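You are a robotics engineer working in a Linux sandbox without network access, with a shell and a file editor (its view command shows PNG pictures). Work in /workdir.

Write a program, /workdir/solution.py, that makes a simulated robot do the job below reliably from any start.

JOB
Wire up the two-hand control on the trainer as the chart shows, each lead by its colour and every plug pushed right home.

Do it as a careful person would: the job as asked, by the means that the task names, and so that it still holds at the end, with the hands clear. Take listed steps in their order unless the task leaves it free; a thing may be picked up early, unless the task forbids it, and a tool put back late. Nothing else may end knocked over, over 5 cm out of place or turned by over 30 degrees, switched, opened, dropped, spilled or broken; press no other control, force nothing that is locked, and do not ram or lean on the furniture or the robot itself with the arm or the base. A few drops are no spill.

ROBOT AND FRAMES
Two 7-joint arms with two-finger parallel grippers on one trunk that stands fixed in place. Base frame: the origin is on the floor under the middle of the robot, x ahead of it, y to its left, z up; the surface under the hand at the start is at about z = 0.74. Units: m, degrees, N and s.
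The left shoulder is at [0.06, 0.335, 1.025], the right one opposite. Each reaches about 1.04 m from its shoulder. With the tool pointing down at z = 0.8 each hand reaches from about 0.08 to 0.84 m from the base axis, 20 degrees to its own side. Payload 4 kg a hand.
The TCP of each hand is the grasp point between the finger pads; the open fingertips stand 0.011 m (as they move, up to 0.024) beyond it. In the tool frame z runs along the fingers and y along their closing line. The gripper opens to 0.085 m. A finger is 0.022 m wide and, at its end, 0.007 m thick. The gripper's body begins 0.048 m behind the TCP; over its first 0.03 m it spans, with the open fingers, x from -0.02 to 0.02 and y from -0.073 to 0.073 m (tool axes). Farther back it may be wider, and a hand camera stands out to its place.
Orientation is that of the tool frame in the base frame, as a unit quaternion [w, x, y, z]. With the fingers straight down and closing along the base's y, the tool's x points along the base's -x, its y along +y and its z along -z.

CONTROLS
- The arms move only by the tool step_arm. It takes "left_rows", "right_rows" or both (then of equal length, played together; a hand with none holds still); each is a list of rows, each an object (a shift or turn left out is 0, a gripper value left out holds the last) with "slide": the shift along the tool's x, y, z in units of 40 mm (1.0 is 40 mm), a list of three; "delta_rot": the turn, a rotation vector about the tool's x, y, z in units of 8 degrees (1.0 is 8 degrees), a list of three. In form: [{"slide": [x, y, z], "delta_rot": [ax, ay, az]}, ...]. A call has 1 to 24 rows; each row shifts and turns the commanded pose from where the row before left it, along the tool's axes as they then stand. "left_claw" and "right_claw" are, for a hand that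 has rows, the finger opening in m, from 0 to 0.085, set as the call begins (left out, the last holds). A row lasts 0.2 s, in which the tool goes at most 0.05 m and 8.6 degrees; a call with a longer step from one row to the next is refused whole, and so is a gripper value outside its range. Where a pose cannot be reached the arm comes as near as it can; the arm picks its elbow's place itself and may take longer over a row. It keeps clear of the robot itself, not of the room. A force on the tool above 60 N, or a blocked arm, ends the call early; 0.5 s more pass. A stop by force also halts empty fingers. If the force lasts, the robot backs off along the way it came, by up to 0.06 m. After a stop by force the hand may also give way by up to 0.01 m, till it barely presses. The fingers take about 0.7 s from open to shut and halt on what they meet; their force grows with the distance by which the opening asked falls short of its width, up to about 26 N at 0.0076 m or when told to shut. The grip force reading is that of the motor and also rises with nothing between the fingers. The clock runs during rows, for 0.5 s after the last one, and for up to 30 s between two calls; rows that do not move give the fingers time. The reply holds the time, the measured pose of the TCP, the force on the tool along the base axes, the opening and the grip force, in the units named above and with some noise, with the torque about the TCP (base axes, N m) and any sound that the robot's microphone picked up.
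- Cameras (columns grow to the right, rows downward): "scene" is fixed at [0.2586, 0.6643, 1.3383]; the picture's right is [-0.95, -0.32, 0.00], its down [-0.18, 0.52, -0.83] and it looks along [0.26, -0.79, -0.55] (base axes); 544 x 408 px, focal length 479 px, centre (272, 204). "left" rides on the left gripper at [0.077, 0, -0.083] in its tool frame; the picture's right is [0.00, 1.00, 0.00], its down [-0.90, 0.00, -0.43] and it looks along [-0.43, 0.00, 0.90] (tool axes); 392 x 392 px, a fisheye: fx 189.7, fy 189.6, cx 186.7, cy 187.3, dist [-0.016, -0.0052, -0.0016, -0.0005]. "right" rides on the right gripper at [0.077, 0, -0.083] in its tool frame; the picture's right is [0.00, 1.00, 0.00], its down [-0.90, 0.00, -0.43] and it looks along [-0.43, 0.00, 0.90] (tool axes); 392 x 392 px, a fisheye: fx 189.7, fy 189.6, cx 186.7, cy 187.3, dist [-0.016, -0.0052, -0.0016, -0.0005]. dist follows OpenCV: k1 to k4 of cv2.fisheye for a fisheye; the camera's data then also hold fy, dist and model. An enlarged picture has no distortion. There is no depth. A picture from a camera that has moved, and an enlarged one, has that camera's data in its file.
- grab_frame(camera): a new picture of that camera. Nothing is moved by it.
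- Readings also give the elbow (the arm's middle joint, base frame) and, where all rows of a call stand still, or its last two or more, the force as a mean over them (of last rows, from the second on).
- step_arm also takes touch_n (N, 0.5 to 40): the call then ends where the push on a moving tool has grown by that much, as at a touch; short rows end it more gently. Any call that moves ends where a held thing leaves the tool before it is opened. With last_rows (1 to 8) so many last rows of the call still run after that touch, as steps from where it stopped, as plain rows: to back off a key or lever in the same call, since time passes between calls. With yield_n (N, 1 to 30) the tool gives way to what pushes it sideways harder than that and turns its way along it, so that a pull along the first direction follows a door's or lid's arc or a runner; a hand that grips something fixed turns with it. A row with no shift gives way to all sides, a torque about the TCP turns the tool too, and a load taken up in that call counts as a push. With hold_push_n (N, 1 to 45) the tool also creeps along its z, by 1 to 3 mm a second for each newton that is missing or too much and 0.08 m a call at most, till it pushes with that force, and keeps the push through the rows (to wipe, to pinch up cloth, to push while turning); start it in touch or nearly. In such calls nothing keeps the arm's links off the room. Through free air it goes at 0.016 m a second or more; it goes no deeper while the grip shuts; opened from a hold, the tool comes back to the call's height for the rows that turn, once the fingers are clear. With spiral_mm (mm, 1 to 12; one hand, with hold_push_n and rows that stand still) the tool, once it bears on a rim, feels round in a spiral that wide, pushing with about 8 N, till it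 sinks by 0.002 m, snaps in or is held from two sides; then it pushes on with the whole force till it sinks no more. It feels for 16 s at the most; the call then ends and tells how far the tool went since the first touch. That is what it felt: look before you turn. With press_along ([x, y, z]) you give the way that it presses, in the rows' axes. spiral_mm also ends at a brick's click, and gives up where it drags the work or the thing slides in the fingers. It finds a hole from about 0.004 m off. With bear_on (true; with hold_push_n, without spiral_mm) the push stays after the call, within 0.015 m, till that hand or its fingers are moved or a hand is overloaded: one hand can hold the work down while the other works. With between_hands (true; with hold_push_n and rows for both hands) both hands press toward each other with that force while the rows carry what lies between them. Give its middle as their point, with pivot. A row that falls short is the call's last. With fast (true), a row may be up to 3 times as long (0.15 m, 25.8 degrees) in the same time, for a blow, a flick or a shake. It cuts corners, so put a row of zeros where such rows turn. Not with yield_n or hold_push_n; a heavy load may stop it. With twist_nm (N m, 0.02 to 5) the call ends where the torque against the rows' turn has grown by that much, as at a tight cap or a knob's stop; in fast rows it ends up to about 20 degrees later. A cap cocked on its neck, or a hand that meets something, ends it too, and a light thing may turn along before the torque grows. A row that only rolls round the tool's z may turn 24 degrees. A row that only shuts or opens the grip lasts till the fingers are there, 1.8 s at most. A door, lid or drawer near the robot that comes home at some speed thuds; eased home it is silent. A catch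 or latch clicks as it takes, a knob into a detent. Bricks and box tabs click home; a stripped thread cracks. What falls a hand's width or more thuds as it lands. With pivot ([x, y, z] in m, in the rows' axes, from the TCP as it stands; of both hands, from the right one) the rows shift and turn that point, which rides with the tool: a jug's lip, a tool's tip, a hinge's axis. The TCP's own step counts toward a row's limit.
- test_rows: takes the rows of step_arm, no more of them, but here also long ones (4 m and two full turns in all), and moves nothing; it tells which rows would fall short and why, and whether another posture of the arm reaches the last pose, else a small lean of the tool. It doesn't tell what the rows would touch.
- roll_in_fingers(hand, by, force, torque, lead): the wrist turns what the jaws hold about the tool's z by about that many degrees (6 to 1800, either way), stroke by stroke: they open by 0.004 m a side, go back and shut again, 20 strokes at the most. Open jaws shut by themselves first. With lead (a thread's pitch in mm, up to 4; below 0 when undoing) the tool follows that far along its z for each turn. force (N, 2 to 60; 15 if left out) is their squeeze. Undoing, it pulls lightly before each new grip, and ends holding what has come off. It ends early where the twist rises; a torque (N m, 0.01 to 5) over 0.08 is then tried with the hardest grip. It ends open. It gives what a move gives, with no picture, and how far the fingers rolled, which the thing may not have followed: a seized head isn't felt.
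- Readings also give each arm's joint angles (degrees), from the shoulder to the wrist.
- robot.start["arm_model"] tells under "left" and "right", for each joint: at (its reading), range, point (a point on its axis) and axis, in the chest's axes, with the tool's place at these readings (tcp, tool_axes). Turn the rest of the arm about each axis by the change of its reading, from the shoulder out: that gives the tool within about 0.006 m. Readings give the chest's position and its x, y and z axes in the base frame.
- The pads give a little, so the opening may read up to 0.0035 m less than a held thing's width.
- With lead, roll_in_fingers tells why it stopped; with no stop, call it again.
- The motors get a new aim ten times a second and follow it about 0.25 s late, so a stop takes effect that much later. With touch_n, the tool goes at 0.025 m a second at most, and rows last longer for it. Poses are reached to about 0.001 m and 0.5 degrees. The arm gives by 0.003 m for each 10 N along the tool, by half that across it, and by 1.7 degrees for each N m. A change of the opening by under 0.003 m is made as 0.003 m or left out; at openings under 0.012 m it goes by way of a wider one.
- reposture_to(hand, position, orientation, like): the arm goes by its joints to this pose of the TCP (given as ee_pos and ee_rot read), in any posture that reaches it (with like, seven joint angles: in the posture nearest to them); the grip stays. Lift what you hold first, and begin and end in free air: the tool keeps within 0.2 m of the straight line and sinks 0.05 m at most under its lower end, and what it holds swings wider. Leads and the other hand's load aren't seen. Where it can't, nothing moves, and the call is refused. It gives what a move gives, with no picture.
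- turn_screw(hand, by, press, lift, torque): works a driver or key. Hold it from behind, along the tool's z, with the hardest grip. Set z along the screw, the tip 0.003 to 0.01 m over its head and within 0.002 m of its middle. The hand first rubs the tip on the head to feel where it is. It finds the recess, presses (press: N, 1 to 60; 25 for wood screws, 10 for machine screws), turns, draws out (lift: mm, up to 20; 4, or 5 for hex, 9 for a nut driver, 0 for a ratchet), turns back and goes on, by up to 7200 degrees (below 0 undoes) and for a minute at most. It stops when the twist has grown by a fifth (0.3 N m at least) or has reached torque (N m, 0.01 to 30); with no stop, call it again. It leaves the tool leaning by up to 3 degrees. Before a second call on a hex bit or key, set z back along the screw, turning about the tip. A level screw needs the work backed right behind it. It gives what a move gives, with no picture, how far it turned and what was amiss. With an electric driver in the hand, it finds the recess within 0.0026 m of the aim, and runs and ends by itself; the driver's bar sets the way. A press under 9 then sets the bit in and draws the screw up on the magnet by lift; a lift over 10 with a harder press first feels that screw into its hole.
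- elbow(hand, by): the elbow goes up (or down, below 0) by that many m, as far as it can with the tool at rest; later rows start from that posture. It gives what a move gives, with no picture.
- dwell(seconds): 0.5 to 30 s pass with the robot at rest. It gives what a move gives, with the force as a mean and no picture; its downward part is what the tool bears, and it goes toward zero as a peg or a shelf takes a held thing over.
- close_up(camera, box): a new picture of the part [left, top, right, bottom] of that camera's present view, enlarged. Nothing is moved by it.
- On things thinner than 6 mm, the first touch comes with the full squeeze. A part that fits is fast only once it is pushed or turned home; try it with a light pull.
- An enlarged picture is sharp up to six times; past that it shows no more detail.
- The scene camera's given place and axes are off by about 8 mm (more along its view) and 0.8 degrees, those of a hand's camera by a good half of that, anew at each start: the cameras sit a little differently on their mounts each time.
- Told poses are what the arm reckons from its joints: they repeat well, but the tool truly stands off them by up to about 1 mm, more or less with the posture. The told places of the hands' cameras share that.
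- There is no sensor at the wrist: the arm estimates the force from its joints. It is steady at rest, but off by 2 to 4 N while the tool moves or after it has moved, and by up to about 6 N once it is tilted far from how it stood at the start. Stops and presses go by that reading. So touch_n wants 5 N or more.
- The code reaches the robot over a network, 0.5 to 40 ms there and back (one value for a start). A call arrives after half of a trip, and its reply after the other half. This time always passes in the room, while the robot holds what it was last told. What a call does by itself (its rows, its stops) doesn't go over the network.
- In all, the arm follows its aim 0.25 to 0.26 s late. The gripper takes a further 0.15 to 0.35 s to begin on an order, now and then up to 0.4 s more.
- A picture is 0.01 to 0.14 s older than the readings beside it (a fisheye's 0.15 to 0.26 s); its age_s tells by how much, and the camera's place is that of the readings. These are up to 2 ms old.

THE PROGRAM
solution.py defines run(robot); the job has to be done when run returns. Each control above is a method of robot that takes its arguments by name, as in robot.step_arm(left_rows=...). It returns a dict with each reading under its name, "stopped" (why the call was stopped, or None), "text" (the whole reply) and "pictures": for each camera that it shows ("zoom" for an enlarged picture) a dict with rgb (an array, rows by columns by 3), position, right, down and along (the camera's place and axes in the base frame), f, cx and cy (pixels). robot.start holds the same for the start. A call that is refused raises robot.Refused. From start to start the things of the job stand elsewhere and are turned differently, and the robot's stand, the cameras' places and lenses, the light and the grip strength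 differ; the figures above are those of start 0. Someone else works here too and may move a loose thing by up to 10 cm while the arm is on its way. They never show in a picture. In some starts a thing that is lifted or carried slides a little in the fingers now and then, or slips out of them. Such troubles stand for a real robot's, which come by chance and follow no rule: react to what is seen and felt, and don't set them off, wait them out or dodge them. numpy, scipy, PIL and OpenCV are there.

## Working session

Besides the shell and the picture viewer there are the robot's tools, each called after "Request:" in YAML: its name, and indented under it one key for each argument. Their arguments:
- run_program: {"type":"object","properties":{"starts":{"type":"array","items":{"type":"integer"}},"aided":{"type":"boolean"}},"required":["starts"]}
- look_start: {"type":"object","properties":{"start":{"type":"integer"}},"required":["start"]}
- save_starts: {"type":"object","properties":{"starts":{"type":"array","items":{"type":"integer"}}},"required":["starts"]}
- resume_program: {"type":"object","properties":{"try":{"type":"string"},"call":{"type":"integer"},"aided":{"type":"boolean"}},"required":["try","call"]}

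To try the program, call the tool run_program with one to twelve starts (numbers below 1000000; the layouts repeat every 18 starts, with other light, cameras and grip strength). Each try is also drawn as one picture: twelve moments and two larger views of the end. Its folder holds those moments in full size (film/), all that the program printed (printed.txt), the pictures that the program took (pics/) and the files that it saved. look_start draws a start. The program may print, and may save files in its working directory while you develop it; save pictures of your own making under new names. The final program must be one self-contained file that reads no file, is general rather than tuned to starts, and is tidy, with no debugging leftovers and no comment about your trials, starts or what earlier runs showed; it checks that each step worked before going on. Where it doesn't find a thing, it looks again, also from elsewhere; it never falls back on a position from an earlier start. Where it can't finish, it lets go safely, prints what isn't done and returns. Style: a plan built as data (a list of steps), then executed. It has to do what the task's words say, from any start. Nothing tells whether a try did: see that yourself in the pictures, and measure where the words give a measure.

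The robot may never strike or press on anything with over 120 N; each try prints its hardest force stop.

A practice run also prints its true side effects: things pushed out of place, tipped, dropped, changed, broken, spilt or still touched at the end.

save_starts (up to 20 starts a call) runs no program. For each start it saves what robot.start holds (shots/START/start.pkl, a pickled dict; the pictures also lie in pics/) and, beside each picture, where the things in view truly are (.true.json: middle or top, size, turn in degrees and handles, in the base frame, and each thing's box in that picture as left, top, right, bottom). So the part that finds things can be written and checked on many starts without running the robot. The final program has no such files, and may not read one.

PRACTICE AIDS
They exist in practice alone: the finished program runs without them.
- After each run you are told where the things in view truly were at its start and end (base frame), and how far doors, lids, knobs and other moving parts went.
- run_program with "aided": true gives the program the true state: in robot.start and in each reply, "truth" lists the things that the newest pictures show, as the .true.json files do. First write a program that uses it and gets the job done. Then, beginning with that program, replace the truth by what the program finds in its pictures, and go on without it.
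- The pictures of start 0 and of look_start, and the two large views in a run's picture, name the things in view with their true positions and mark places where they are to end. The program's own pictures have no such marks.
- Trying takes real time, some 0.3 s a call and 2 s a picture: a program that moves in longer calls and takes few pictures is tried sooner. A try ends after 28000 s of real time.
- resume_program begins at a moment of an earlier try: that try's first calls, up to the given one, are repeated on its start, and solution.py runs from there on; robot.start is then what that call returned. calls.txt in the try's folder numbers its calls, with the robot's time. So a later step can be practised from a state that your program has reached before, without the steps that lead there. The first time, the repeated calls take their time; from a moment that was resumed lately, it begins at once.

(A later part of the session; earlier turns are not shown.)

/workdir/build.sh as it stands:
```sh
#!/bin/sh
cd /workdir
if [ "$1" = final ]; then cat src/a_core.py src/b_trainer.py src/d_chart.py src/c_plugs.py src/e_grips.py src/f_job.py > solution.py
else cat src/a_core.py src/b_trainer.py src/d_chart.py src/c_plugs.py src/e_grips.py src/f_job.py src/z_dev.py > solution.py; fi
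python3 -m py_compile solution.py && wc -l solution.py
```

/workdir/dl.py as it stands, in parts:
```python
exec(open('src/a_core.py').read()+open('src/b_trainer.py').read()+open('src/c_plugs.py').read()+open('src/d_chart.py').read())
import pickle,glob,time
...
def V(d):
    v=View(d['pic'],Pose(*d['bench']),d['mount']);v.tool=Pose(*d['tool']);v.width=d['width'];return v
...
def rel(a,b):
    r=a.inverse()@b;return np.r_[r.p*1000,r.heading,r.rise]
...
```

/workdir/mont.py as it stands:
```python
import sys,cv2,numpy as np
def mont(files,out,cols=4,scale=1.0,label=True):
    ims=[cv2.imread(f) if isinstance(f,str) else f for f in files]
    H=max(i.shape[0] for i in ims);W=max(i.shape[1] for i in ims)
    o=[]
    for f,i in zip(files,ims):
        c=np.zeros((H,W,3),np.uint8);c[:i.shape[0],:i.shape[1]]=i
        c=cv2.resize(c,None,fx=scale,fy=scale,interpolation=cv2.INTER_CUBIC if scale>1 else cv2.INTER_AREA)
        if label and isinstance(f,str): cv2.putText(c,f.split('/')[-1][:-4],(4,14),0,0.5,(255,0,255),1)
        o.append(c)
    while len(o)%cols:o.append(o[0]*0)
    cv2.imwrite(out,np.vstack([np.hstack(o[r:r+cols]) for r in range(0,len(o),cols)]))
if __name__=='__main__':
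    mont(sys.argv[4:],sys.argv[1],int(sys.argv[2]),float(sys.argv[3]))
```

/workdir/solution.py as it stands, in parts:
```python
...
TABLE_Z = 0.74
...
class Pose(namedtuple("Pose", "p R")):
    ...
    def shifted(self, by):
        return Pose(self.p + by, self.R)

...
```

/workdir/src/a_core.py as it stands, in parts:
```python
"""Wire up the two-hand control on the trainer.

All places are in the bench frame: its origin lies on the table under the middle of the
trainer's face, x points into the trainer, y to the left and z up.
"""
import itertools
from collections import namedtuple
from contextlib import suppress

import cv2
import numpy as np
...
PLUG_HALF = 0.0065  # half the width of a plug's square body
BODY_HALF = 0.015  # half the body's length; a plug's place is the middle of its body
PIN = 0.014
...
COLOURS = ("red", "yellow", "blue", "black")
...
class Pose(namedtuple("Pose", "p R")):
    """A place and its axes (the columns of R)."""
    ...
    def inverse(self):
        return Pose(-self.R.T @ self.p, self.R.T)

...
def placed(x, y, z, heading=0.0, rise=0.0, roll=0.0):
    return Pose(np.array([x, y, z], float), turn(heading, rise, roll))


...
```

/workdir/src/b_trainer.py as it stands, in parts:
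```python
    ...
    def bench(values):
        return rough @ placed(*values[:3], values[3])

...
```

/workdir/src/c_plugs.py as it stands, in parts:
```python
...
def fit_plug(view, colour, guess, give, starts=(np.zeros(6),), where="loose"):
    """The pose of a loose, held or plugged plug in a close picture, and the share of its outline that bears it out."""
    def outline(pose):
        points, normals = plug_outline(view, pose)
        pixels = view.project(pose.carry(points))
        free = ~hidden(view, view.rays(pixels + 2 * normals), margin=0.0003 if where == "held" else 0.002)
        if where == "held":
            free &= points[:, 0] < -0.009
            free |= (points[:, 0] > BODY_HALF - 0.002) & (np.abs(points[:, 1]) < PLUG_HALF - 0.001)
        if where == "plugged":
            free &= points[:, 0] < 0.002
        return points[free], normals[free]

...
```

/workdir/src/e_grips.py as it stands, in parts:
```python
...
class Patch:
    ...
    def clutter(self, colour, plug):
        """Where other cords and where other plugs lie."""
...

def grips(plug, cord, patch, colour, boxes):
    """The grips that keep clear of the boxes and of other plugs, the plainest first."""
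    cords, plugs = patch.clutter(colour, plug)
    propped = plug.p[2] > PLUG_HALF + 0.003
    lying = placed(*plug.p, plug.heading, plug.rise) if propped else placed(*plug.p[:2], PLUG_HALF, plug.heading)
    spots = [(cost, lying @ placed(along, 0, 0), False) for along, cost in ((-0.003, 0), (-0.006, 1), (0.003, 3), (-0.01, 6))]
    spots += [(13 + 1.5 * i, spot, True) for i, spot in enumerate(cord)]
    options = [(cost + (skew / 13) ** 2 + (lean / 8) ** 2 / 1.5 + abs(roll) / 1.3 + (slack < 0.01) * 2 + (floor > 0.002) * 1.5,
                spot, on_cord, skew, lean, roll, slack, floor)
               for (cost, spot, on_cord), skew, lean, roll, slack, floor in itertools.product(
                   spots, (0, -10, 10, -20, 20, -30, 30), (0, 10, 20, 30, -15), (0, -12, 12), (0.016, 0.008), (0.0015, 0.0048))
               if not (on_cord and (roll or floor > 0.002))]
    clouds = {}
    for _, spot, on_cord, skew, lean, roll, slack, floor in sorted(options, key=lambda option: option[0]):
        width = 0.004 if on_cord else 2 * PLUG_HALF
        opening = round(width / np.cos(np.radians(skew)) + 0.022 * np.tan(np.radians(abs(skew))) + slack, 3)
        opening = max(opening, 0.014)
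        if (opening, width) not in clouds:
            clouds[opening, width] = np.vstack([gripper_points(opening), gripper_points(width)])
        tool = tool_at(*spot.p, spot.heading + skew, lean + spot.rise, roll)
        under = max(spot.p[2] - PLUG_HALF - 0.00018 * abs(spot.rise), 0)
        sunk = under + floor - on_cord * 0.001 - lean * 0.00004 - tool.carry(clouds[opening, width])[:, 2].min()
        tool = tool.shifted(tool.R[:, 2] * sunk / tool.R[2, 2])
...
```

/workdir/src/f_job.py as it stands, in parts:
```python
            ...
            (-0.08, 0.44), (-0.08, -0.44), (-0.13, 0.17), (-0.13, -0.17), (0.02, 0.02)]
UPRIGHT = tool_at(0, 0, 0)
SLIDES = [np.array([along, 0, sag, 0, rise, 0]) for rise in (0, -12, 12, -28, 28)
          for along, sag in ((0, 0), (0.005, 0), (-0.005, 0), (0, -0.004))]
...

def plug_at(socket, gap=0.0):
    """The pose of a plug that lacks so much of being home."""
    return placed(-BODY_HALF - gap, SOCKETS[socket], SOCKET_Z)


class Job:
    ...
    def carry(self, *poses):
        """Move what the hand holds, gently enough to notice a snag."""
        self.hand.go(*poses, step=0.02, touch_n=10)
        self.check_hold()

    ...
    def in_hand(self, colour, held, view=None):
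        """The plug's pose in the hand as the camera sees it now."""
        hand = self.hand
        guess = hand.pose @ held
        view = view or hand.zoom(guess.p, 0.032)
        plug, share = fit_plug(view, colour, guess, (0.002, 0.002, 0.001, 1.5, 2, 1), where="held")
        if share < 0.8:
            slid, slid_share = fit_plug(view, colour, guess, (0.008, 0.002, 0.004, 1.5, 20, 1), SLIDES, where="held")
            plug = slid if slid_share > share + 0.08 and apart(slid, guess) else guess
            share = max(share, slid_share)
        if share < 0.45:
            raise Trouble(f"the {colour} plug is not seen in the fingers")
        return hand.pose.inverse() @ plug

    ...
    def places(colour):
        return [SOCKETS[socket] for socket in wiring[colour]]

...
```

View /workdir/v/m.png

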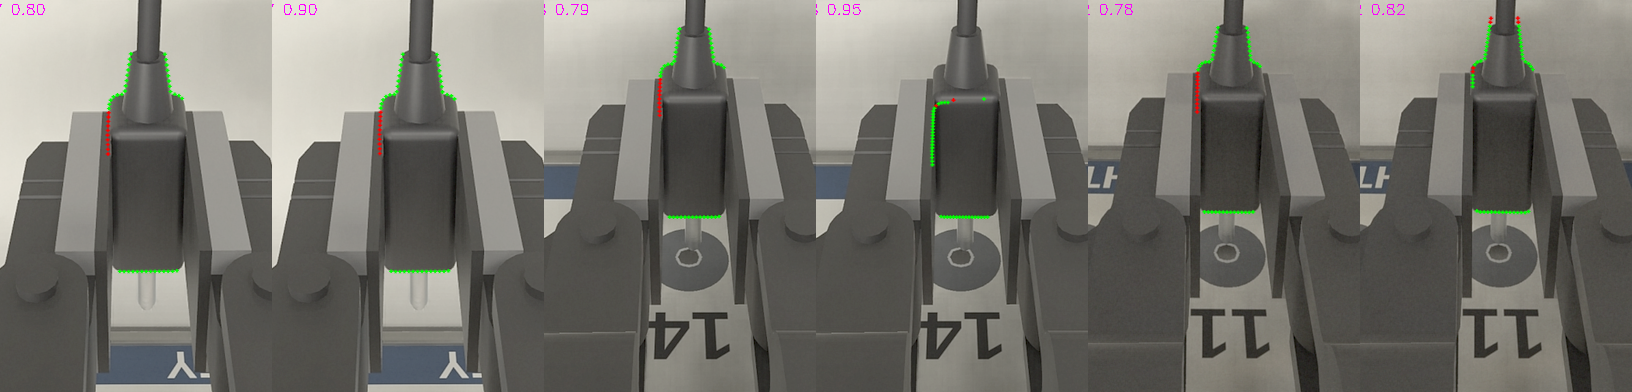

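```bash
cd /workdir && python3 - <<'EOF'
s=open('src/c_plugs.py').read()
a='''        if where == "held":
            free &= points[:, 0] < -0.009
'''
b='''        if where == "held":  # its sides lie against the pads
            free &= (points[:, 0] < -0.009) & (np.abs(points[:, 1]) < PLUG_HALF - 0.0004)
'''
assert a in s
open('src/c_plugs.py','w').write(s.replace(a,b))
EOF
cat > t35.py <<'EOF'
exec(open('dl.py').read())
import sys
s=open('src/f_job.py').read();exec(s[s.index('UPRIGHT ='):s.index('def plug_at')])
out=[]
for f in sorted(glob.glob('runs/01[6-9]*/views.pkl')+glob.glob('runs/0[23]*/views.pkl'))[int(sys.argv[1])::2]:
    for n,d in enumerate(pickle.load(open(f,'rb'))):
        fits=[x for x in d['fits'] if x[4]]
        if not fits:continue
        v=V(d);col=fits[0][0];guess=Pose(*fits[0][1])
        plug,share=fit_plug(v,col,guess,(0.002,0.002,0.001,1.5,2,1),where='held')
        dd=(Pose(*fits[0][2]).inverse()@plug)
        out.append((col,fits[0][3],share,*dd.p*1000,dd.heading,dd.rise))
        if share<0.85 or fits[0][3]<0.8 or np.abs(dd.p).max()>0.0007:
            slid,ss=fit_plug(v,col,guess,(0.008,0.002,0.004,1.5,20,1),SLIDES,where='held')
            print(f.split('/')[1],n,col,'old %.2f'%fits[0][3],'%.2f'%fits[-1][3],rel(guess,Pose(*fits[-1][2])),'new %.2f'%share,rel(guess,plug),'slid %.2f'%ss,rel(guess,slid),flush=True)
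for col in COLOURS:
    A=np.array([o[1:] for o in out if o[0]==col and o[1]>0.7]);print(col,len(A),'old pct',np.percentile(A[:,0],[1,5,50])*100,'new',np.percentile(A[:,1],[1,5,50])*100,'dpose std',A[:,2:].std(0)*10,'/10')
EOF
(OMP_NUM_THREADS=1 python3 t35.py 0 > o0.txt &  OMP_NUM_THREADS=1 python3 t35.py 1 > o1.txt; wait); cat o0.txt o1.txt | cut -c1-190
```

```text
020_start29 49 blue old 0.79 0.86 [ 6.3 -0.1 -1.8 -0.4  9.5] new 0.82 [ 3.6 -0.2  1.5 -0.2  2.1] slid 0.83 [ 4.9 -0.  -0.3 -0.2  7.1]
031_start203 72 black old 0.78 0.82 [ 2.6  0.6 -4.2 -0.4 21.9] new 1.00 [0.3 0.1 0.  0.1 0.2] slid 1.00 [ 0.6  0.1 -0.5  0.   1.2]
031_start258 17 black old 0.80 0.90 [ 0.1  1.1  0.2  0.1 -0.6] new 1.00 [ 0.2  1.1 -0.   0.1 -0.1] slid 1.00 [ 0.1  1.1  0.1  0.1 -0.4]
031_start258 18 black old 0.79 0.95 [  4.9   1.8   0.6  -0.5 -27.9] new 1.00 [ 0.1  1.7 -0.2 -0.  -0.2] slid 1.00 [ 0.3  1.7 -0.5 -0.   0.3]
031_start258 24 black old 0.79 0.84 [ 0.   1.5  0.4  0.1 -1.8] new 1.00 [ 0.3  1.5 -0.1  0.1 -0.3] slid 1.00 [ 0.3  1.5 -0.1  0.1 -0.3]
031_start258 25 black old 0.79 0.92 [ 0.3  1.4  0.2  0.1 -1. ] new 1.00 [ 0.4  1.4 -0.   0.  -0. ] slid 1.00 [ 0.6  1.4 -0.3  0.   0.5]
red 88 old pct [ 89.   91.5 100. ] new [100. 100. 100.] dpose std [0.5 0.9 0.6 2.  1.2] /10
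yellow 88 old pct [ 89.9  93.7 100. ] new [100. 100. 100.] dpose std [0.7 1.2 0.8 2.8 1.5] /10
blue 89 old pct [ 84.6  91.  100. ] new [ 95.2 100.  100. ] dpose std [0.5 1.2 0.7 2.7 1.6] /10
black 112 old pct [ 79.2  80.5 100. ] new [100. 100. 100.] dpose std [0.2 0.2 0.3 0.5 0.5] /10
016_start31 63 black old 0.76 0.88 [ 0.1 -0.1  0.7 -0.2  2.3] new 0.76 [ 0.3 -0.1  0.6 -0.1  1.4] slid 0.88 [ 0.1 -0.1  0.7 -0.2  2.3]
016_start35 27 black old 0.80 0.92 [  4.8   1.5   0.8  -0.3 -28.7] new 1.00 [ 0.   1.2 -0.2 -0.1 -0.4] slid 1.00 [ 0.   1.2 -0.2 -0.1 -0.5]
red 84 old pct [ 89.5  92.1 100. ] new [ 99.5 100.  100. ] dpose std [0.4 0.7 0.5 1.6 1.1] /10
yellow 84 old pct [ 91.9  97.9 100. ] new [100. 100. 100.] dpose std [0.4 0.5 0.5 1.3 0.6] /10
blue 85 old pct [ 89.8  93.6 100. ] new [ 99. 100. 100.] dpose std [0.4 0.7 0.5 1.5 0.9] /10
black 106 old pct [ 79.7  84.  100. ] new [ 94.4 100.  100. ] dpose std [0.3 0.3 0.4 0.8 0.6] /10
```

```bash
cd /workdir && python3 - <<'EOF'
s=open('src/f_job.py').read()
a=s.index("        if share < 0.8:\n            slid");b=s.index("        if share < 0.45:")
s=s[:a]+'''        if share < 0.9:
            slid, slid_share = fit_plug(view, colour, guess, (0.008, 0.002, 0.004, 1.5, 20, 1), SLIDES, where="held")
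            if slid_share > share + 0.08:
                plug, share = slid, slid_share
            elif share < 0.7:
                plug = guess
'''+s[b:]
open('src/f_job.py','w').write(s)
EOF
cat > t36.py <<'EOF'
exec(open('dl.py').read())
import sys
s=open('src/f_job.py').read();exec(s[s.index('UPRIGHT ='):s.index('def plug_at')])
rng=np.random.default_rng(int(sys.argv[1]))
def in_hand(v,col,guess):
    plug,share=fit_plug(v,col,guess,(0.002,0.002,0.001,1.5,2,1),where='held')
    if share<0.9:
        slid,ss=fit_plug(v,col,guess,(0.008,0.002,0.004,1.5,20,1),SLIDES,where='held')
        if ss>share+0.08:plug,share=slid,ss
        elif share<0.7:plug=guess
    return plug,share
res=[]
for f in sorted(glob.glob('runs/031*/views.pkl'))[int(sys.argv[1])::2]:
    D=[d for d in pickle.load(open(f,'rb')) if any(x[4] for x in d['fits'])]
    for d in D[::2]:
        v=V(d);x=d['fits'][0];col=x[0];true=fit_plug(v,col,Pose(*x[1]),(0.002,0.002,0.001,1.5,2,1),where='held')[0]
        kind=rng.integers(3);p=[(rng.uniform(-.007,.007),0,0,0,0),(0,0,rng.uniform(0,.004),0,0),(rng.uniform(-.004,.004),0,rng.uniform(0,.003),0,rng.uniform(-20,20))][kind]
        g=true@placed(*p)
        for _ in range(2):g,share=in_hand(v,col,g)
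        e=true.inverse()@g;tip=e.carry([BODY_HALF+PIN,0,0])-[BODY_HALF+PIN,0,0]
        res.append((np.abs(tip[1:]).max()*1000,abs(e.rise)))
        if res[-1][0]>1.5 or abs(e.rise)>4:print(col,np.array(p)*[1000,1,1000,1,1],'->',rel(true,g),'tip',tip*1000,'%.2f'%share)
res=np.array(res);print(len(res),'tip pct',np.percentile(res[:,0],[50,75,90]),'rise',np.percentile(res[:,1],[50,75,90]))
EOF
(OMP_NUM_THREADS=1 python3 t36.py 0 > o0.txt &  OMP_NUM_THREADS=1 python3 t36.py 1 > o1.txt; wait); cat o0.txt o1.txt | cut -c1-150
```

```text
black [ 1.9  0.   2.1  0.  17.3] -> [ 1.1 -0.1 -1.8 -0.   5. ] tip [ 1.  -0.1  0.7] 1.00
black [ -2.5   0.    2.    0.  -12.2] -> [-2.4 -0.1  3.8  0.1 -7.4] tip [-2.6 -0.   0.1] 0.97
yellow [1.4 0.  1.  0.  8.4] -> [ 1.1 -0.1 -1.7  0.   4.4] tip [ 1.1 -0.1  0.5] 0.97
45 tip pct [0.1 0.1 0.3] rise [0.7 1.3 3.6]
red [ 2.8  0.   1.8  0.  -9.6] -> [-2.1  0.1  2.9  0.  -5.2] tip [-2.2  0.1  0.3] 0.97
black [ -2.5   0.    2.4   0.  -12.3] -> [-2.6  0.2  4.1 -0.2 -7.4] tip [-2.9  0.1  0.4] 1.00
black [ -2.4   0.    3.    0.  -10.3] -> [-3.  -0.   4.1  0.2 -6.8] tip [-3.2  0.   0.6] 1.00
red [ -3.4   0.    1.5   0.  -11.5] -> [-2.6 -0.1  3.5  0.1 -6. ] tip [-2.8 -0.   0.5] 1.00
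37 tip pct [0.1 0.2 0.3] rise [0.9 2.8 4. ]
```

```bash
cd /workdir && python3 - <<'EOF'
s=open('src/a_core.py').read()
a=s.index('"""Wire up');b=s.index('import itertools')
s='''"""Wire up the two-hand control on the trainer.

The hands measure the trainer and read the chart, and from the wiring a list of steps is built.
Each plug is found by its colour, taken from above, lined up with its socket by eye, pushed
till it snaps in, and then measured to see that it is home.

All places are in the bench frame: its origin lies on the table under the middle of the
trainer's face, x points into the trainer, y to the left and z up.
"""
'''+s[b:]
open('src/a_core.py','w').write(s)
EOF
./build.sh final; awk 'length>122{print FILENAME": "FNR": "$0}' src/[a-f]_*.py; grep -n -i -E "print\(|open\(|pickle|start [0-9]|trial|debug|todo" solution.py; sed -n '/    def execute/,$p' solution.py
```

```text
1256 solution.py
src/b_trainer.py: 62:         return np.concatenate(errors + [[(bench(values).p[2] - TABLE_Z) / 0.001], values[4:7] / 0.003, values[7:] / 0.006])
src/c_plugs.py: 57:     patches, _ = ndimage.label(cv2.dilate((cv2.blur(strength, (9, 9)) > 0.6).astype(np.uint8), np.ones((81, 81), np.uint8)))
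src/c_plugs.py: 187:         fit = fit_plug(view, colour, spot.shifted(height * sight) @ placed(0, 0, 0, 0, rise), (0.01, 0.01, 0.006, 20, 12, 12))
src/e_grips.py: 66:     spots = [(cost, lying @ placed(along, 0, 0), False) for along, cost in ((-0.003, 0), (-0.006, 1), (0.003, 3), (-0.01, 6))]
src/e_grips.py: 68:     options = [(cost + (skew / 13) ** 2 + (lean / 8) ** 2 / 1.5 + abs(roll) / 1.3 + (slack < 0.01) * 2 + (floor > 0.002) * 1.5,
src/e_grips.py: 71:                    spots, (0, -10, 10, -20, 20, -30, 30), (0, 10, 20, 30, -15), (0, -12, 12), (0.016, 0.008), (0.0015, 0.0048))
src/f_job.py: 310:         """Slide the pin into the socket that lies just before it, feeling for the hole if need be; tell whether it went."""
src/f_job.py: 360:         """Whether the plug is right home. One that only sticks in the socket is pressed anew, by its sides or its back."""
1204:                    print(f"{step}: {trouble}")
1250:        print("Not done: no lead is plugged in.")
1254:            print(f"Not done: the {step.colour} plug is not home in {step.socket}.")
1256:        print("Not done: the hands are not clear.")
    def execute(self, plan, tries, halt=False):
        """Carry out the steps in turn, each till it works; give those that did not. With halt, the first one ends it."""
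        undone = []
        for step in plan:
            for _ in range(tries):
                try:
                    step.action(self, step)
                    break
                except (Trouble, self.robot.Refused, ValueError) as trouble:
                    print(f"{step}: {trouble}")
                    self.let_go()
            else:
                undone.append(step)
                if halt:
                    break
        return undone


# ----------------------------------------------------------------------------------------
# The plan
# ----------------------------------------------------------------------------------------

SURVEY = [Step(Job.make_room), Step(Job.find_trainer), Step(Job.study_chart)]
FINISH = [Step(Job.stand_clear)]


def wiring_plan(wiring):
    """The steps of the wiring, in an order in which no plugged lead comes to lie on a loose one.

    The longest lead spans the others' sockets. Its left end goes in first and its right end waits beside
    that, till the leads that lie clear of it are in. Each lead's inner socket is served first.
    """
    def places(colour):
        return [SOCKETS[socket] for socket in wiring[colour]]

    def both_ends(colours):
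        return [Step(Job.connect, colour, socket) for colour in colours
                for socket in sorted(wiring[colour], key=lambda socket: abs(SOCKETS[socket]))]

    longest = max(wiring, key=lambda colour: np.ptp(places(colour)))
    first, last = wiring[longest]
    others = sorted(set(wiring) - {longest}, key=lambda colour: abs(sum(places(colour))))
    clear = [colour for colour in others if max(places(colour)) < SOCKETS[first] - 0.06]
    return ([Step(Job.connect, longest, first), Step(Job.set_aside, longest, first)] + both_ends(clear)
            + [Step(Job.connect, longest, last)] + both_ends(colour for colour in others if colour not in clear))


def review_plan(wiring):
    """A last look at every plug, from left to right, which also mends what has come loose."""
    return [Step(Job.connect, colour, socket) for socket in SOCKETS for colour in wiring if socket in wiring[colour]]


def run(robot):
    job = Job(robot)
    if job.execute(SURVEY, tries=3, halt=True):
        print("Not done: no lead is plugged in.")
    else:
        job.execute(wiring_plan(job.wiring), tries=5)
        for step in job.execute(review_plan(job.wiring), tries=3):
            print(f"Not done: the {step.colour} plug is not home in {step.socket}.")
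    if job.execute(FINISH, tries=2):
        print("Not done: the hands are not clear.")
```

```bash
cd /workdir && python3 - <<'EOF'
def edit(f,*pairs):
    s=open(f).read()
    for a,b in pairs:
        assert s.count(a)==1,(f,s.count(a),a)
        s=s.replace(a,b)
    open(f,'w').write(s)
edit('src/b_trainer.py',('''        return np.concatenate(errors + [[(bench(values).p[2] - TABLE_Z) / 0.001], values[4:7] / 0.003, values[7:] / 0.006])
''','''        priors = [[(bench(values).p[2] - TABLE_Z) / 0.001], values[4:7] / 0.003, values[7:] / 0.006]
        return np.concatenate(errors + priors)
'''))
edit('src/c_plugs.py',('''    patches, _ = ndimage.label(cv2.dilate((cv2.blur(strength, (9, 9)) > 0.6).astype(np.uint8), np.ones((81, 81), np.uint8)))
''','''    thick = (cv2.blur(strength, (9, 9)) > 0.6).astype(np.uint8)
    patches, _ = ndimage.label(cv2.dilate(thick, np.ones((81, 81), np.uint8)))
'''),('''        fit = fit_plug(view, colour, spot.shifted(height * sight) @ placed(0, 0, 0, 0, rise), (0.01, 0.01, 0.006, 20, 12, 12))
''','''        propped = spot.shifted(height * sight) @ placed(0, 0, 0, 0, rise)
        fit = fit_plug(view, colour, propped, (0.01, 0.01, 0.006, 20, 12, 12))
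'''))
s=open('src/e_grips.py').read()
a=s.index("def grips(");b=s.index("        width = 0.004 if on_cord")
s=s[:a]+'''def grip_options(lying, cord):
    """Ways to take a plug by its body or its cord, the plainest first.

    Each is a spot, whether that is on the cord, the tool's skew, lean and roll, the slack of the open
    fingers and the height of their tips over what the plug lies on.
    """
    spots = [(cost, lying @ placed(along, 0, 0), False)
             for along, cost in ((-0.003, 0), (-0.006, 1), (0.003, 3), (-0.01, 6))]
    spots += [(13 + 1.5 * i, spot, True) for i, spot in enumerate(cord)]
    options = []
    for (cost, spot, on_cord), skew, lean, roll, slack, floor in itertools.product(
            spots, (0, -10, 10, -20, 20, -30, 30), (0, 10, 20, 30, -15), (0, -12, 12), (0.016, 0.008), (0.0015, 0.0048)):
        if not (on_cord and (roll or floor > 0.002)):
            cost += (skew / 13) ** 2 + (lean / 8) ** 2 / 1.5 + abs(roll) / 1.3 + (slack < 0.01) * 2 + (floor > 0.002) * 1.5
            options.append((cost, (spot, on_cord, skew, lean, roll, slack, floor)))
    return [option for _, option in sorted(options, key=lambda option: option[0])]


def grips(plug, cord, patch, colour, boxes):
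    """The grips that keep clear of the boxes and of other plugs, the plainest first."""
    cords, plugs = patch.clutter(colour, plug)
    propped = plug.p[2] > PLUG_HALF + 0.003
    lying = placed(*plug.p, plug.heading, plug.rise) if propped else placed(*plug.p[:2], PLUG_HALF, plug.heading)
    clouds = {}
    for spot, on_cord, skew, lean, roll, slack, floor in grip_options(lying, cord):
'''+s[b:]
open('src/e_grips.py','w').write(s)
edit('src/f_job.py',("Slide the pin into the socket that lies just before it, feeling for the hole if need be; tell whether it went.","Slide the pin into the socket just before it, feeling for the hole if need be; tell whether it went."),
("Whether the plug is right home. One that only sticks in the socket is pressed anew, by its sides or its back.","Whether the plug is right home. One that only sticks there is pressed anew, by its sides or its back."),
("sorted(set(wiring) - {longest}, key=lambda colour: abs(sum(places(colour))))","sorted((colour for colour in wiring if colour != longest), key=lambda colour: abs(sum(places(colour))))"))
EOF
./build.sh final; awk 'length>124{print FNR": "$0}' solution.py; tail -c 300 solution.py; md5sum solution.py; cp solution.py final_candidate.py
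```

```text
1270 solution.py
lse:
        job.execute(wiring_plan(job.wiring), tries=5)
        for step in job.execute(review_plan(job.wiring), tries=3):
            print(f"Not done: the {step.colour} plug is not home in {step.socket}.")
    if job.execute(FINISH, tries=2):
        print("Not done: the hands are not clear.")
5151275ce5686b38fffdf38c90f07b18  solution.py
```

Request:
run_program:
  starts: [1008,1009,1010,1011,1012,1013,1014,1015,1016]

```text
start 1008: the program ran to its end; ended at 468 s after 338 calls; force stops 0; side effects: none; picture: runs/032_start1008/film.png
truly, at the start (base frame, m): red patch lead middle [0.52, 0.237, 0.743]; red patch plug middle [0.605, 0.206, 0.746], turned -83.0 degrees; red patch plug middle [0.595, 0.286, 0.746], turned -83.0 degrees; black patch lead middle [0.453, 0.04, 0.743]; black patch plug middle [0.554, 0.134, 0.746], turned -94.0 degrees; black patch plug middle [0.541, -0.066, 0.746], turned -94.0 degrees; yellow patch lead middle [0.484, -0.303, 0.743]; yellow patch plug middle [0.533, -0.379, 0.746], turned -121.0 degrees; yellow patch plug middle [0.574, -0.311, 0.746], turned -121.0 degrees; blue patch lead middle [0.397, -0.125, 0.743]; blue patch plug middle [0.481, -0.134, 0.746], turned -75.0 degrees; blue patch plug middle [0.466, -0.076, 0.746], turned -76.0 degrees; right trainer key middle [0.675, -0.167, 0.822], slid to -0.0 (shut 0.0, open 0.004); left trainer key middle [0.675, 0.128, 0.822], slid to -0.0 (shut 0.0, open 0.004)
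truly, at the end (base frame, m): red patch lead middle [0.53, 0.102, 0.77]; red patch plug middle [0.607, 0.042, 0.78], turned -90.0 degrees; red patch plug middle [0.607, 0.164, 0.78], turned -90.0 degrees; black patch lead middle [0.519, -0.019, 0.763]; black patch plug middle [0.607, 0.092, 0.78], turned -90.0 degrees; black patch plug middle [0.607, -0.131, 0.78], turned -90.0 degrees; yellow patch lead middle [0.531, -0.142, 0.768]; yellow patch plug middle [0.607, -0.203, 0.78], turned -90.0 degrees; yellow patch plug middle [0.607, -0.082, 0.78], turned -90.0 degrees; blue patch lead middle [0.528, -0.019, 0.77]; blue patch plug middle [0.607, -0.046, 0.78], turned -90.0 degrees; blue patch plug middle [0.607, 0.006, 0.78], turned -90.0 degrees; right trainer key middle [0.675, -0.167, 0.822], slid to -0.0 (shut 0.0, open 0.004); left trainer key middle [0.675, 0.128, 0.822], slid to -0.0 (shut 0.0, open 0.004)
truly, parts that move: right trainer key slides from 0 (shut) to 4 (open) mm: -0 at the start, -0 to -0 on the way, -0 at the end; left trainer key slides from 0 (shut) to 4 (open) mm: -0 at the start, -0 to -0 on the way, -0 at the end

start 1009: the program ran to its end; ended at 470 s after 351 calls; force stops 0; side effects: none; picture: runs/032_start1009/film.png
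truly, at the start (base frame, m): red patch lead middle [0.272, 0.313, 0.743]; red patch plug middle [0.317, 0.236, 0.746], turned -123.0 degrees; red patch plug middle [0.361, 0.302, 0.746], turned -123.0 degrees; black patch lead middle [0.262, 0.042, 0.742]; black patch plug middle [0.392, 0.085, 0.746], turned -118.0 degrees; black patch plug middle [0.297, -0.091, 0.746], turned -118.0 degrees; yellow patch lead middle [0.397, -0.335, 0.743]; yellow patch plug middle [0.487, -0.336, 0.746], turned -64.0 degrees; yellow patch plug middle [0.453, -0.263, 0.746], turned -64.0 degrees; blue patch lead middle [0.309, -0.132, 0.743]; blue patch plug middle [0.39, -0.128, 0.746], turned -73.0 degrees; blue patch plug middle [0.372, -0.071, 0.746], turned -73.0 degrees; left trainer key middle [0.525, 0.128, 0.822], slid to -0.0 (shut 0.0, open 0.004); right trainer key middle [0.525, -0.167, 0.822], slid to -0.0 (shut 0.0, open 0.004); wiring chart middle [0.708, -0.016, 0.873], turned -104.0 degrees
truly, at the end (base frame, m): red patch lead middle [0.38, 0.102, 0.77]; red patch plug middle [0.457, 0.042, 0.78], turned -90.0 degrees; red patch plug middle [0.457, 0.164, 0.78], turned -90.0 degrees; black patch lead middle [0.369, -0.019, 0.762]; black patch plug middle [0.457, 0.092, 0.78], turned -90.0 degrees; black patch plug middle [0.457, -0.131, 0.78], turned -90.0 degrees; yellow patch lead middle [0.381, -0.142, 0.767]; yellow patch plug middle [0.457, -0.203, 0.78], turned -90.0 degrees; yellow patch plug middle [0.457, -0.082, 0.78], turned -90.0 degrees; blue patch lead middle [0.379, -0.028, 0.769]; blue patch plug middle [0.457, -0.046, 0.78], turned -90.0 degrees; blue patch plug middle [0.457, 0.006, 0.78], turned -90.0 degrees; right trainer key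 middle [0.525, -0.167, 0.822], slid to -0.0 (shut 0.0, open 0.004); left trainer key middle [0.525, 0.128, 0.822], slid to -0.0 (shut 0.0, open 0.004); wiring chart middle [0.708, -0.016, 0.873], turned -104.0 degrees
truly, parts that move: left trainer key slides from 0 (shut) to 4 (open) mm: -0 at the start, -0 to -0 on the way, -0 at the end; right trainer key slides from 0 (shut) to 4 (open) mm: -0 at the start, -0 to -0 on the way, -0 at the end

start 1010: the program ran to its end; ended at 483 s after 358 calls; force stops 0; side effects: none; picture: runs/032_start1010/film.png
truly, at the start (base frame, m): red patch lead middle [0.471, 0.255, 0.743]; red patch plug middle [0.56, 0.243, 0.746], turned -71.0 degrees; red patch plug middle [0.535, 0.319, 0.746], turned -72.0 degrees; black patch lead middle [0.331, 0.073, 0.743]; black patch plug middle [0.429, 0.17, 0.746], turned -92.0 degrees; black patch plug middle [0.421, -0.03, 0.747], turned -93.0 degrees; yellow patch lead middle [0.325, -0.284, 0.743]; yellow patch plug middle [0.415, -0.272, 0.746], turned -56.0 degrees; yellow patch plug middle [0.37, -0.206, 0.746], turned -56.0 degrees; blue patch lead middle [0.41, -0.048, 0.743]; blue patch plug middle [0.482, -0.094, 0.746], turned -102.0 degrees; blue patch plug middle [0.494, -0.035, 0.746], turned -103.0 degrees; left trainer key middle [0.575, 0.128, 0.822], slid to -0.0 (shut 0.0, open 0.004); right trainer key middle [0.575, -0.167, 0.822], slid to -0.0 (shut 0.0, open 0.004); wiring chart middle [0.739, 0.113, 0.873], turned -100.0 degrees
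truly, at the end (base frame, m): red patch lead middle [0.43, 0.102, 0.77]; red patch plug middle [0.507, 0.042, 0.78], turned -90.0 degrees; red patch plug middle [0.507, 0.164, 0.78], turned -90.0 degrees; black patch lead middle [0.419, -0.019, 0.763]; black patch plug middle [0.507, 0.091, 0.78], turned -90.0 degrees; black patch plug middle [0.507, -0.131, 0.78], turned -90.0 degrees; yellow patch lead middle [0.431, -0.142, 0.768]; yellow patch plug middle [0.507, -0.203, 0.78], turned -90.0 degrees; yellow patch plug middle [0.507, -0.082, 0.78], turned -90.0 degrees; blue patch lead middle [0.428, -0.019, 0.77]; blue patch plug middle [0.507, -0.046, 0.78], turned -90.0 degrees; blue patch plug middle [0.507, 0.006, 0.78], turned -90.0 degrees; right trainer key middle [0.575, -0.167, 0.822], slid to -0.0 (shut 0.0, open 0.004); left trainer key middle [0.575, 0.128, 0.822], slid to -0.0 (shut 0.0, open 0.004); wiring chart middle [0.739, 0.113, 0.873], turned -100.0 degrees
truly, parts that move: left trainer key slides from 0 (shut) to 4 (open) mm: -0 at the start, -0 to -0 on the way, -0 at the end; right trainer key slides from 0 (shut) to 4 (open) mm: -0 at the start, -0 to -0 on the way, -0 at the end

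start 1011: the program ran to its end; ended at 461 s after 343 calls; force stops 0; side effects: none; picture: runs/032_start1011/film.png
truly, at the start (base frame, m): red patch lead middle [0.449, 0.237, 0.743]; red patch plug middle [0.533, 0.204, 0.746], turned -85.0 degrees; red patch plug middle [0.526, 0.283, 0.746], turned -85.0 degrees; black patch lead middle [0.421, 0.01, 0.742]; black patch plug middle [0.55, 0.057, 0.746], turned -117.0 degrees; black patch plug middle [0.46, -0.122, 0.746], turned -117.0 degrees; yellow patch lead middle [0.564, -0.424, 0.743]; yellow patch plug middle [0.654, -0.428, 0.746], turned -66.0 degrees; yellow patch plug middle [0.622, -0.355, 0.746], turned -66.0 degrees; blue patch lead middle [0.464, -0.167, 0.743]; blue patch plug middle [0.547, -0.183, 0.746], turned -82.0 degrees; blue patch plug middle [0.538, -0.124, 0.746], turned -82.0 degrees; right trainer key middle [0.675, -0.217, 0.822], slid to -0.0 (shut 0.0, open 0.004); left trainer key middle [0.675, 0.078, 0.822], slid to -0.0 (shut 0.0, open 0.004)
truly, at the end (base frame, m): red patch lead middle [0.53, 0.052, 0.77]; red patch plug middle [0.607, -0.008, 0.78], turned -90.0 degrees; red patch plug middle [0.607, 0.114, 0.78], turned -90.0 degrees; black patch lead middle [0.519, -0.069, 0.761]; black patch plug middle [0.607, 0.042, 0.78], turned -90.0 degrees; black patch plug middle [0.607, -0.181, 0.779], turned -90.0 degrees; yellow patch lead middle [0.531, -0.192, 0.767]; yellow patch plug middle [0.607, -0.253, 0.78], turned -90.0 degrees; yellow patch plug middle [0.607, -0.132, 0.78], turned -90.0 degrees; blue patch lead middle [0.528, -0.071, 0.77]; blue patch plug middle [0.607, -0.096, 0.78], turned -90.0 degrees; blue patch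 plug middle [0.607, -0.044, 0.78], turned -90.0 degrees; right trainer key middle [0.675, -0.217, 0.822], slid to -0.0 (shut 0.0, open 0.004); left trainer key middle [0.675, 0.078, 0.822], slid to -0.0 (shut 0.0, open 0.004)
truly, parts that move: right trainer key slides from 0 (shut) to 4 (open) mm: -0 at the start, -0 to -0 on the way, -0 at the end; left trainer key slides from 0 (shut) to 4 (open) mm: -0 at the start, -0 to -0 on the way, -0 at the end

start 1012: the program ran to its end; ended at 478 s after 345 calls; force stops 0; side effects: none; picture: runs/032_start1012/film.png
truly, at the start (base frame, m): red patch lead middle [0.251, 0.248, 0.743]; red patch plug middle [0.295, 0.169, 0.746], turned -124.0 degrees; red patch plug middle [0.34, 0.235, 0.746], turned -125.0 degrees; black patch lead middle [0.267, -0.013, 0.742]; black patch plug middle [0.316, 0.115, 0.746], turned -68.0 degrees; black patch plug middle [0.392, -0.07, 0.746], turned -68.0 degrees; yellow patch lead middle [0.311, -0.309, 0.743]; yellow patch plug middle [0.393, -0.346, 0.746], turned -88.0 degrees; yellow patch plug middle [0.391, -0.266, 0.746], turned -88.0 degrees; blue patch lead middle [0.282, -0.223, 0.743]; blue patch plug middle [0.366, -0.228, 0.746], turned -73.0 degrees; blue patch plug middle [0.348, -0.171, 0.746], turned -73.0 degrees; left trainer key middle [0.525, 0.078, 0.822], slid to -0.0 (shut 0.0, open 0.004); right trainer key middle [0.525, -0.217, 0.822], slid to -0.0 (shut 0.0, open 0.004); wiring chart middle [0.741, -0.087, 0.873], turned -71.0 degrees
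truly, at the end (base frame, m): red patch lead middle [0.38, 0.052, 0.77]; red patch plug middle [0.457, -0.008, 0.78], turned -90.0 degrees; red patch plug middle [0.457, 0.114, 0.78], turned -90.0 degrees; black patch lead middle [0.369, -0.069, 0.762]; black patch plug middle [0.457, 0.042, 0.78], turned -90.0 degrees; black patch plug middle [0.457, -0.181, 0.78], turned -90.0 degrees; yellow patch lead middle [0.381, -0.192, 0.768]; yellow patch plug middle [0.457, -0.253, 0.78], turned -90.0 degrees; yellow patch plug middle [0.457, -0.132, 0.78], turned -90.0 degrees; blue patch lead middle [0.378, -0.069, 0.77]; blue patch plug middle [0.457, -0.096, 0.78], turned -90.0 degrees; blue patch plug middle [0.457, -0.044, 0.78], turned -90.0 degrees; right trainer key middle [0.525, -0.217, 0.822], slid to -0.0 (shut 0.0, open 0.004); left trainer key middle [0.525, 0.078, 0.822], slid to -0.0 (shut 0.0, open 0.004); wiring chart middle [0.741, -0.087, 0.873], turned -71.0 degrees
truly, parts that move: left trainer key slides from 0 (shut) to 4 (open) mm: -0 at the start, -0 to -0 on the way, -0 at the end; right trainer key slides from 0 (shut) to 4 (open) mm: -0 at the start, -0 to -0 on the way, -0 at the end

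start 1013: the program ran to its end; ended at 529 s after 373 calls; force stops 0; side effects: none; picture: runs/032_start1013/film.png
truly, at the start (base frame, m): red patch lead middle [0.559, 0.292, 0.743]; red patch plug middle [0.645, 0.267, 0.746], turned -80.0 degrees; red patch plug middle [0.632, 0.346, 0.746], turned -80.0 degrees; black patch lead middle [0.448, 0.12, 0.743]; black patch plug middle [0.561, 0.199, 0.746], turned -102.0 degrees; black patch plug middle [0.52, 0.003, 0.746], turned -102.0 degrees; yellow patch lead middle [0.603, -0.289, 0.743]; yellow patch plug middle [0.674, -0.344, 0.746], turned -101.0 degrees; yellow patch plug middle [0.69, -0.265, 0.746], turned -101.0 degrees; blue patch lead middle [0.471, -0.147, 0.743]; blue patch plug middle [0.553, -0.125, 0.746], turned -55.0 degrees; blue patch plug middle [0.518, -0.077, 0.746], turned -55.0 degrees; right trainer key middle [0.675, -0.117, 0.822], slid to -0.0 (shut 0.0, open 0.004); left trainer key middle [0.675, 0.178, 0.822], slid to -0.0 (shut 0.0, open 0.004)
truly, at the end (base frame, m): red patch lead middle [0.531, 0.153, 0.768]; red patch plug middle [0.607, 0.092, 0.78], turned -90.0 degrees; red patch plug middle [0.607, 0.214, 0.78], turned -90.0 degrees; black patch lead middle [0.519, 0.031, 0.762]; black patch plug middle [0.607, 0.142, 0.78], turned -90.0 degrees; black patch plug middle [0.607, -0.081, 0.78], turned -90.0 degrees; yellow patch lead middle [0.531, -0.092, 0.767]; yellow patch plug middle [0.607, -0.153, 0.78], turned -90.0 degrees; yellow patch plug middle [0.607, -0.032, 0.78], turned -90.0 degrees; blue patch lead middle [0.528, 0.031, 0.77]; blue patch plug middle [0.607, 0.004, 0.78], turned -90.0 degrees; blue patch plug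 middle [0.607, 0.056, 0.78], turned -90.0 degrees; left trainer key middle [0.675, 0.178, 0.822], slid to -0.0 (shut 0.0, open 0.004); right trainer key middle [0.675, -0.117, 0.822], slid to -0.0 (shut 0.0, open 0.004)
truly, parts that move: right trainer key slides from 0 (shut) to 4 (open) mm: -0 at the start, -0 to -0 on the way, -0 at the end; left trainer key slides from 0 (shut) to 4 (open) mm: -0 at the start, -0 to -0 on the way, -0 at the end

start 1014: the program ran to its end; ended at 476 s after 348 calls; force stops 0; side effects: none; picture: runs/032_start1014/film.png
truly, at the start (base frame, m): red patch lead middle [0.507, 0.392, 0.743]; red patch plug middle [0.565, 0.323, 0.746], turned -113.0 degrees; red patch plug middle [0.597, 0.396, 0.746], turned -113.0 degrees; black patch lead middle [0.473, 0.173, 0.743]; black patch plug middle [0.569, 0.271, 0.746], turned -91.0 degrees; black patch plug middle [0.566, 0.071, 0.746], turned -91.0 degrees; yellow patch lead middle [0.587, -0.316, 0.743]; yellow patch plug middle [0.677, -0.313, 0.746], turned -62.0 degrees; yellow patch plug middle [0.64, -0.243, 0.746], turned -62.0 degrees; blue patch lead middle [0.465, -0.111, 0.743]; blue patch plug middle [0.55, -0.113, 0.746], turned -71.0 degrees; blue patch plug middle [0.53, -0.056, 0.746], turned -71.0 degrees; left trainer key middle [0.675, 0.178, 0.822], slid to -0.0 (shut 0.0, open 0.004); right trainer key middle [0.675, -0.117, 0.822], slid to -0.0 (shut 0.0, open 0.004)
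truly, at the end (base frame, m): red patch lead middle [0.53, 0.152, 0.77]; red patch plug middle [0.607, 0.092, 0.78], turned -90.0 degrees; red patch plug middle [0.607, 0.214, 0.78], turned -90.0 degrees; black patch lead middle [0.519, 0.031, 0.762]; black patch plug middle [0.607, 0.142, 0.78], turned -90.0 degrees; black patch plug middle [0.607, -0.081, 0.78], turned -90.0 degrees; yellow patch lead middle [0.531, -0.092, 0.768]; yellow patch plug middle [0.607, -0.153, 0.78], turned -90.0 degrees; yellow patch plug middle [0.607, -0.032, 0.78], turned -90.0 degrees; blue patch lead middle [0.528, 0.031, 0.771]; blue patch plug middle [0.607, 0.004, 0.78], turned -90.0 degrees; blue patch plug middle [0.607, 0.056, 0.78], turned -90.0 degrees; left trainer key middle [0.675, 0.178, 0.822], slid to -0.0 (shut 0.0, open 0.004); right trainer key middle [0.675, -0.117, 0.822], slid to -0.0 (shut 0.0, open 0.004)
truly, parts that move: left trainer key slides from 0 (shut) to 4 (open) mm: -0 at the start, -0 to -0 on the way, -0 at the end; right trainer key slides from 0 (shut) to 4 (open) mm: -0 at the start, -0 to -0 on the way, -0 at the end

start 1015: the program ran to its end; ended at 476 s after 352 calls; force stops 0; side effects: none; picture: runs/032_start1015/film.png
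truly, at the start (base frame, m): red patch lead middle [0.473, 0.258, 0.743]; red patch plug middle [0.535, 0.192, 0.746], turned -110.0 degrees; red patch plug middle [0.562, 0.267, 0.746], turned -110.0 degrees; black patch lead middle [0.387, 0.031, 0.743]; black patch plug middle [0.489, 0.123, 0.746], turned -95.0 degrees; black patch plug middle [0.473, -0.076, 0.746], turned -95.0 degrees; yellow patch lead middle [0.388, -0.363, 0.743]; yellow patch plug middle [0.462, -0.415, 0.746], turned -99.0 degrees; yellow patch plug middle [0.475, -0.336, 0.746], turned -99.0 degrees; blue patch lead middle [0.416, -0.22, 0.743]; blue patch plug middle [0.478, -0.278, 0.746], turned -112.0 degrees; blue patch plug middle [0.501, -0.222, 0.746], turned -112.0 degrees; right trainer key middle [0.625, -0.217, 0.822], slid to -0.0 (shut 0.0, open 0.004); left trainer key middle [0.625, 0.078, 0.822], slid to -0.0 (shut 0.0, open 0.004)
truly, at the end (base frame, m): red patch lead middle [0.48, 0.052, 0.77]; red patch plug middle [0.557, -0.008, 0.78], turned -90.0 degrees; red patch plug middle [0.557, 0.114, 0.78], turned -90.0 degrees; black patch lead middle [0.469, -0.069, 0.763]; black patch plug middle [0.557, 0.042, 0.78], turned -90.0 degrees; black patch plug middle [0.557, -0.181, 0.78], turned -90.0 degrees; yellow patch lead middle [0.481, -0.192, 0.768]; yellow patch plug middle [0.557, -0.253, 0.78], turned -90.0 degrees; yellow patch plug middle [0.557, -0.132, 0.78], turned -90.0 degrees; blue patch lead middle [0.478, -0.069, 0.77]; blue patch plug middle [0.557, -0.096, 0.78], turned -90.0 degrees; blue patch plug middle [0.557, -0.044, 0.78], turned -90.0 degrees; right trainer key middle [0.625, -0.217, 0.822], slid to -0.0 (shut 0.0, open 0.004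); left trainer key middle [0.625, 0.078, 0.822], slid to -0.0 (shut 0.0, open 0.004)
truly, parts that move: right trainer key slides from 0 (shut) to 4 (open) mm: -0 at the start, -0 to -0 on the way, -0 at the end; left trainer key slides from 0 (shut) to 4 (open) mm: -0 at the start, -0 to -0 on the way, -0 at the end

start 1016: the program ran to its end; ended at 519 s after 368 calls; force stops 0; side effects: none; picture: runs/032_start1016/film.png
truly, at the start (base frame, m): red patch lead middle [0.495, 0.216, 0.743]; red patch plug middle [0.582, 0.195, 0.746], turned -77.0 degrees; red patch plug middle [0.565, 0.273, 0.746], turned -77.0 degrees; black patch lead middle [0.412, 0.026, 0.743]; black patch plug middle [0.523, 0.108, 0.746], turned -100.0 degrees; black patch plug middle [0.488, -0.089, 0.746], turned -100.0 degrees; yellow patch lead middle [0.356, -0.239, 0.743]; yellow patch plug middle [0.437, -0.279, 0.746], turned -90.0 degrees; yellow patch plug middle [0.438, -0.199, 0.747], turned -90.0 degrees; blue patch lead middle [0.446, -0.23, 0.743]; blue patch plug middle [0.515, -0.286, 0.746], turned -93.0 degrees; blue patch plug middle [0.519, -0.226, 0.746], turned -93.0 degrees; right trainer key middle [0.625, -0.217, 0.822], slid to -0.0 (shut 0.0, open 0.004); left trainer key middle [0.625, 0.078, 0.822], slid to -0.0 (shut 0.0, open 0.004)
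truly, at the end (base frame, m): red patch lead middle [0.48, 0.052, 0.769]; red patch plug middle [0.557, -0.008, 0.78], turned -90.0 degrees; red patch plug middle [0.557, 0.114, 0.78], turned -90.0 degrees; black patch lead middle [0.469, -0.069, 0.763]; black patch plug middle [0.557, 0.042, 0.78], turned -90.0 degrees; black patch plug middle [0.557, -0.181, 0.78], turned -90.0 degrees; yellow patch lead middle [0.481, -0.192, 0.768]; yellow patch plug middle [0.557, -0.253, 0.78], turned -90.0 degrees; yellow patch plug middle [0.557, -0.132, 0.78], turned -90.0 degrees; blue patch lead middle [0.487, -0.05, 0.764]; blue patch plug middle [0.557, -0.096, 0.78], turned -90.0 degrees; blue patch plug middle [0.557, -0.044, 0.78], turned -90.0 degrees; right trainer key middle [0.625, -0.217, 0.822], slid to -0.0 (shut 0.0, open 0.004); left trainer key middle [0.625, 0.078, 0.822], slid to -0.0 (shut 0.0, open 0.004)
truly, parts that move: right trainer key slides from 0 (shut) to 4 (open) mm: -0 at the start, -0 to -0 on the way, -0 at the end; left trainer key slides from 0 (shut) to 4 (open) mm: -0 at the start, -0 to -0 on the way, -0 at the end
```

```bash
cd /workdir && md5sum solution.py final_candidate.py && wc -l solution.py && ls
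```

```text
5151275ce5686b38fffdf38c90f07b18  solution.py
5151275ce5686b38fffdf38c90f07b18  final_candidate.py
1270 solution.py
__pycache__
anom.py
base.py
build.sh
charts.pkl
dl.py
final_candidate.py
geo.py
mont.py
o0.txt
o1.txt
pics
runs
shots
showdata.py
solution.py
src
start0
t1.py
t10.py
t11.py
t12.py
t13.py
t14.py
t15.py
t16.py
t17.py
t18.py
t2.py
t3.py
t30.py
t31.py
t32.py
t33.py
t34.py
t35.py
t36.py
t4.py
t5.py
t6.py
t7.py
t8.py
t9.py
v
```

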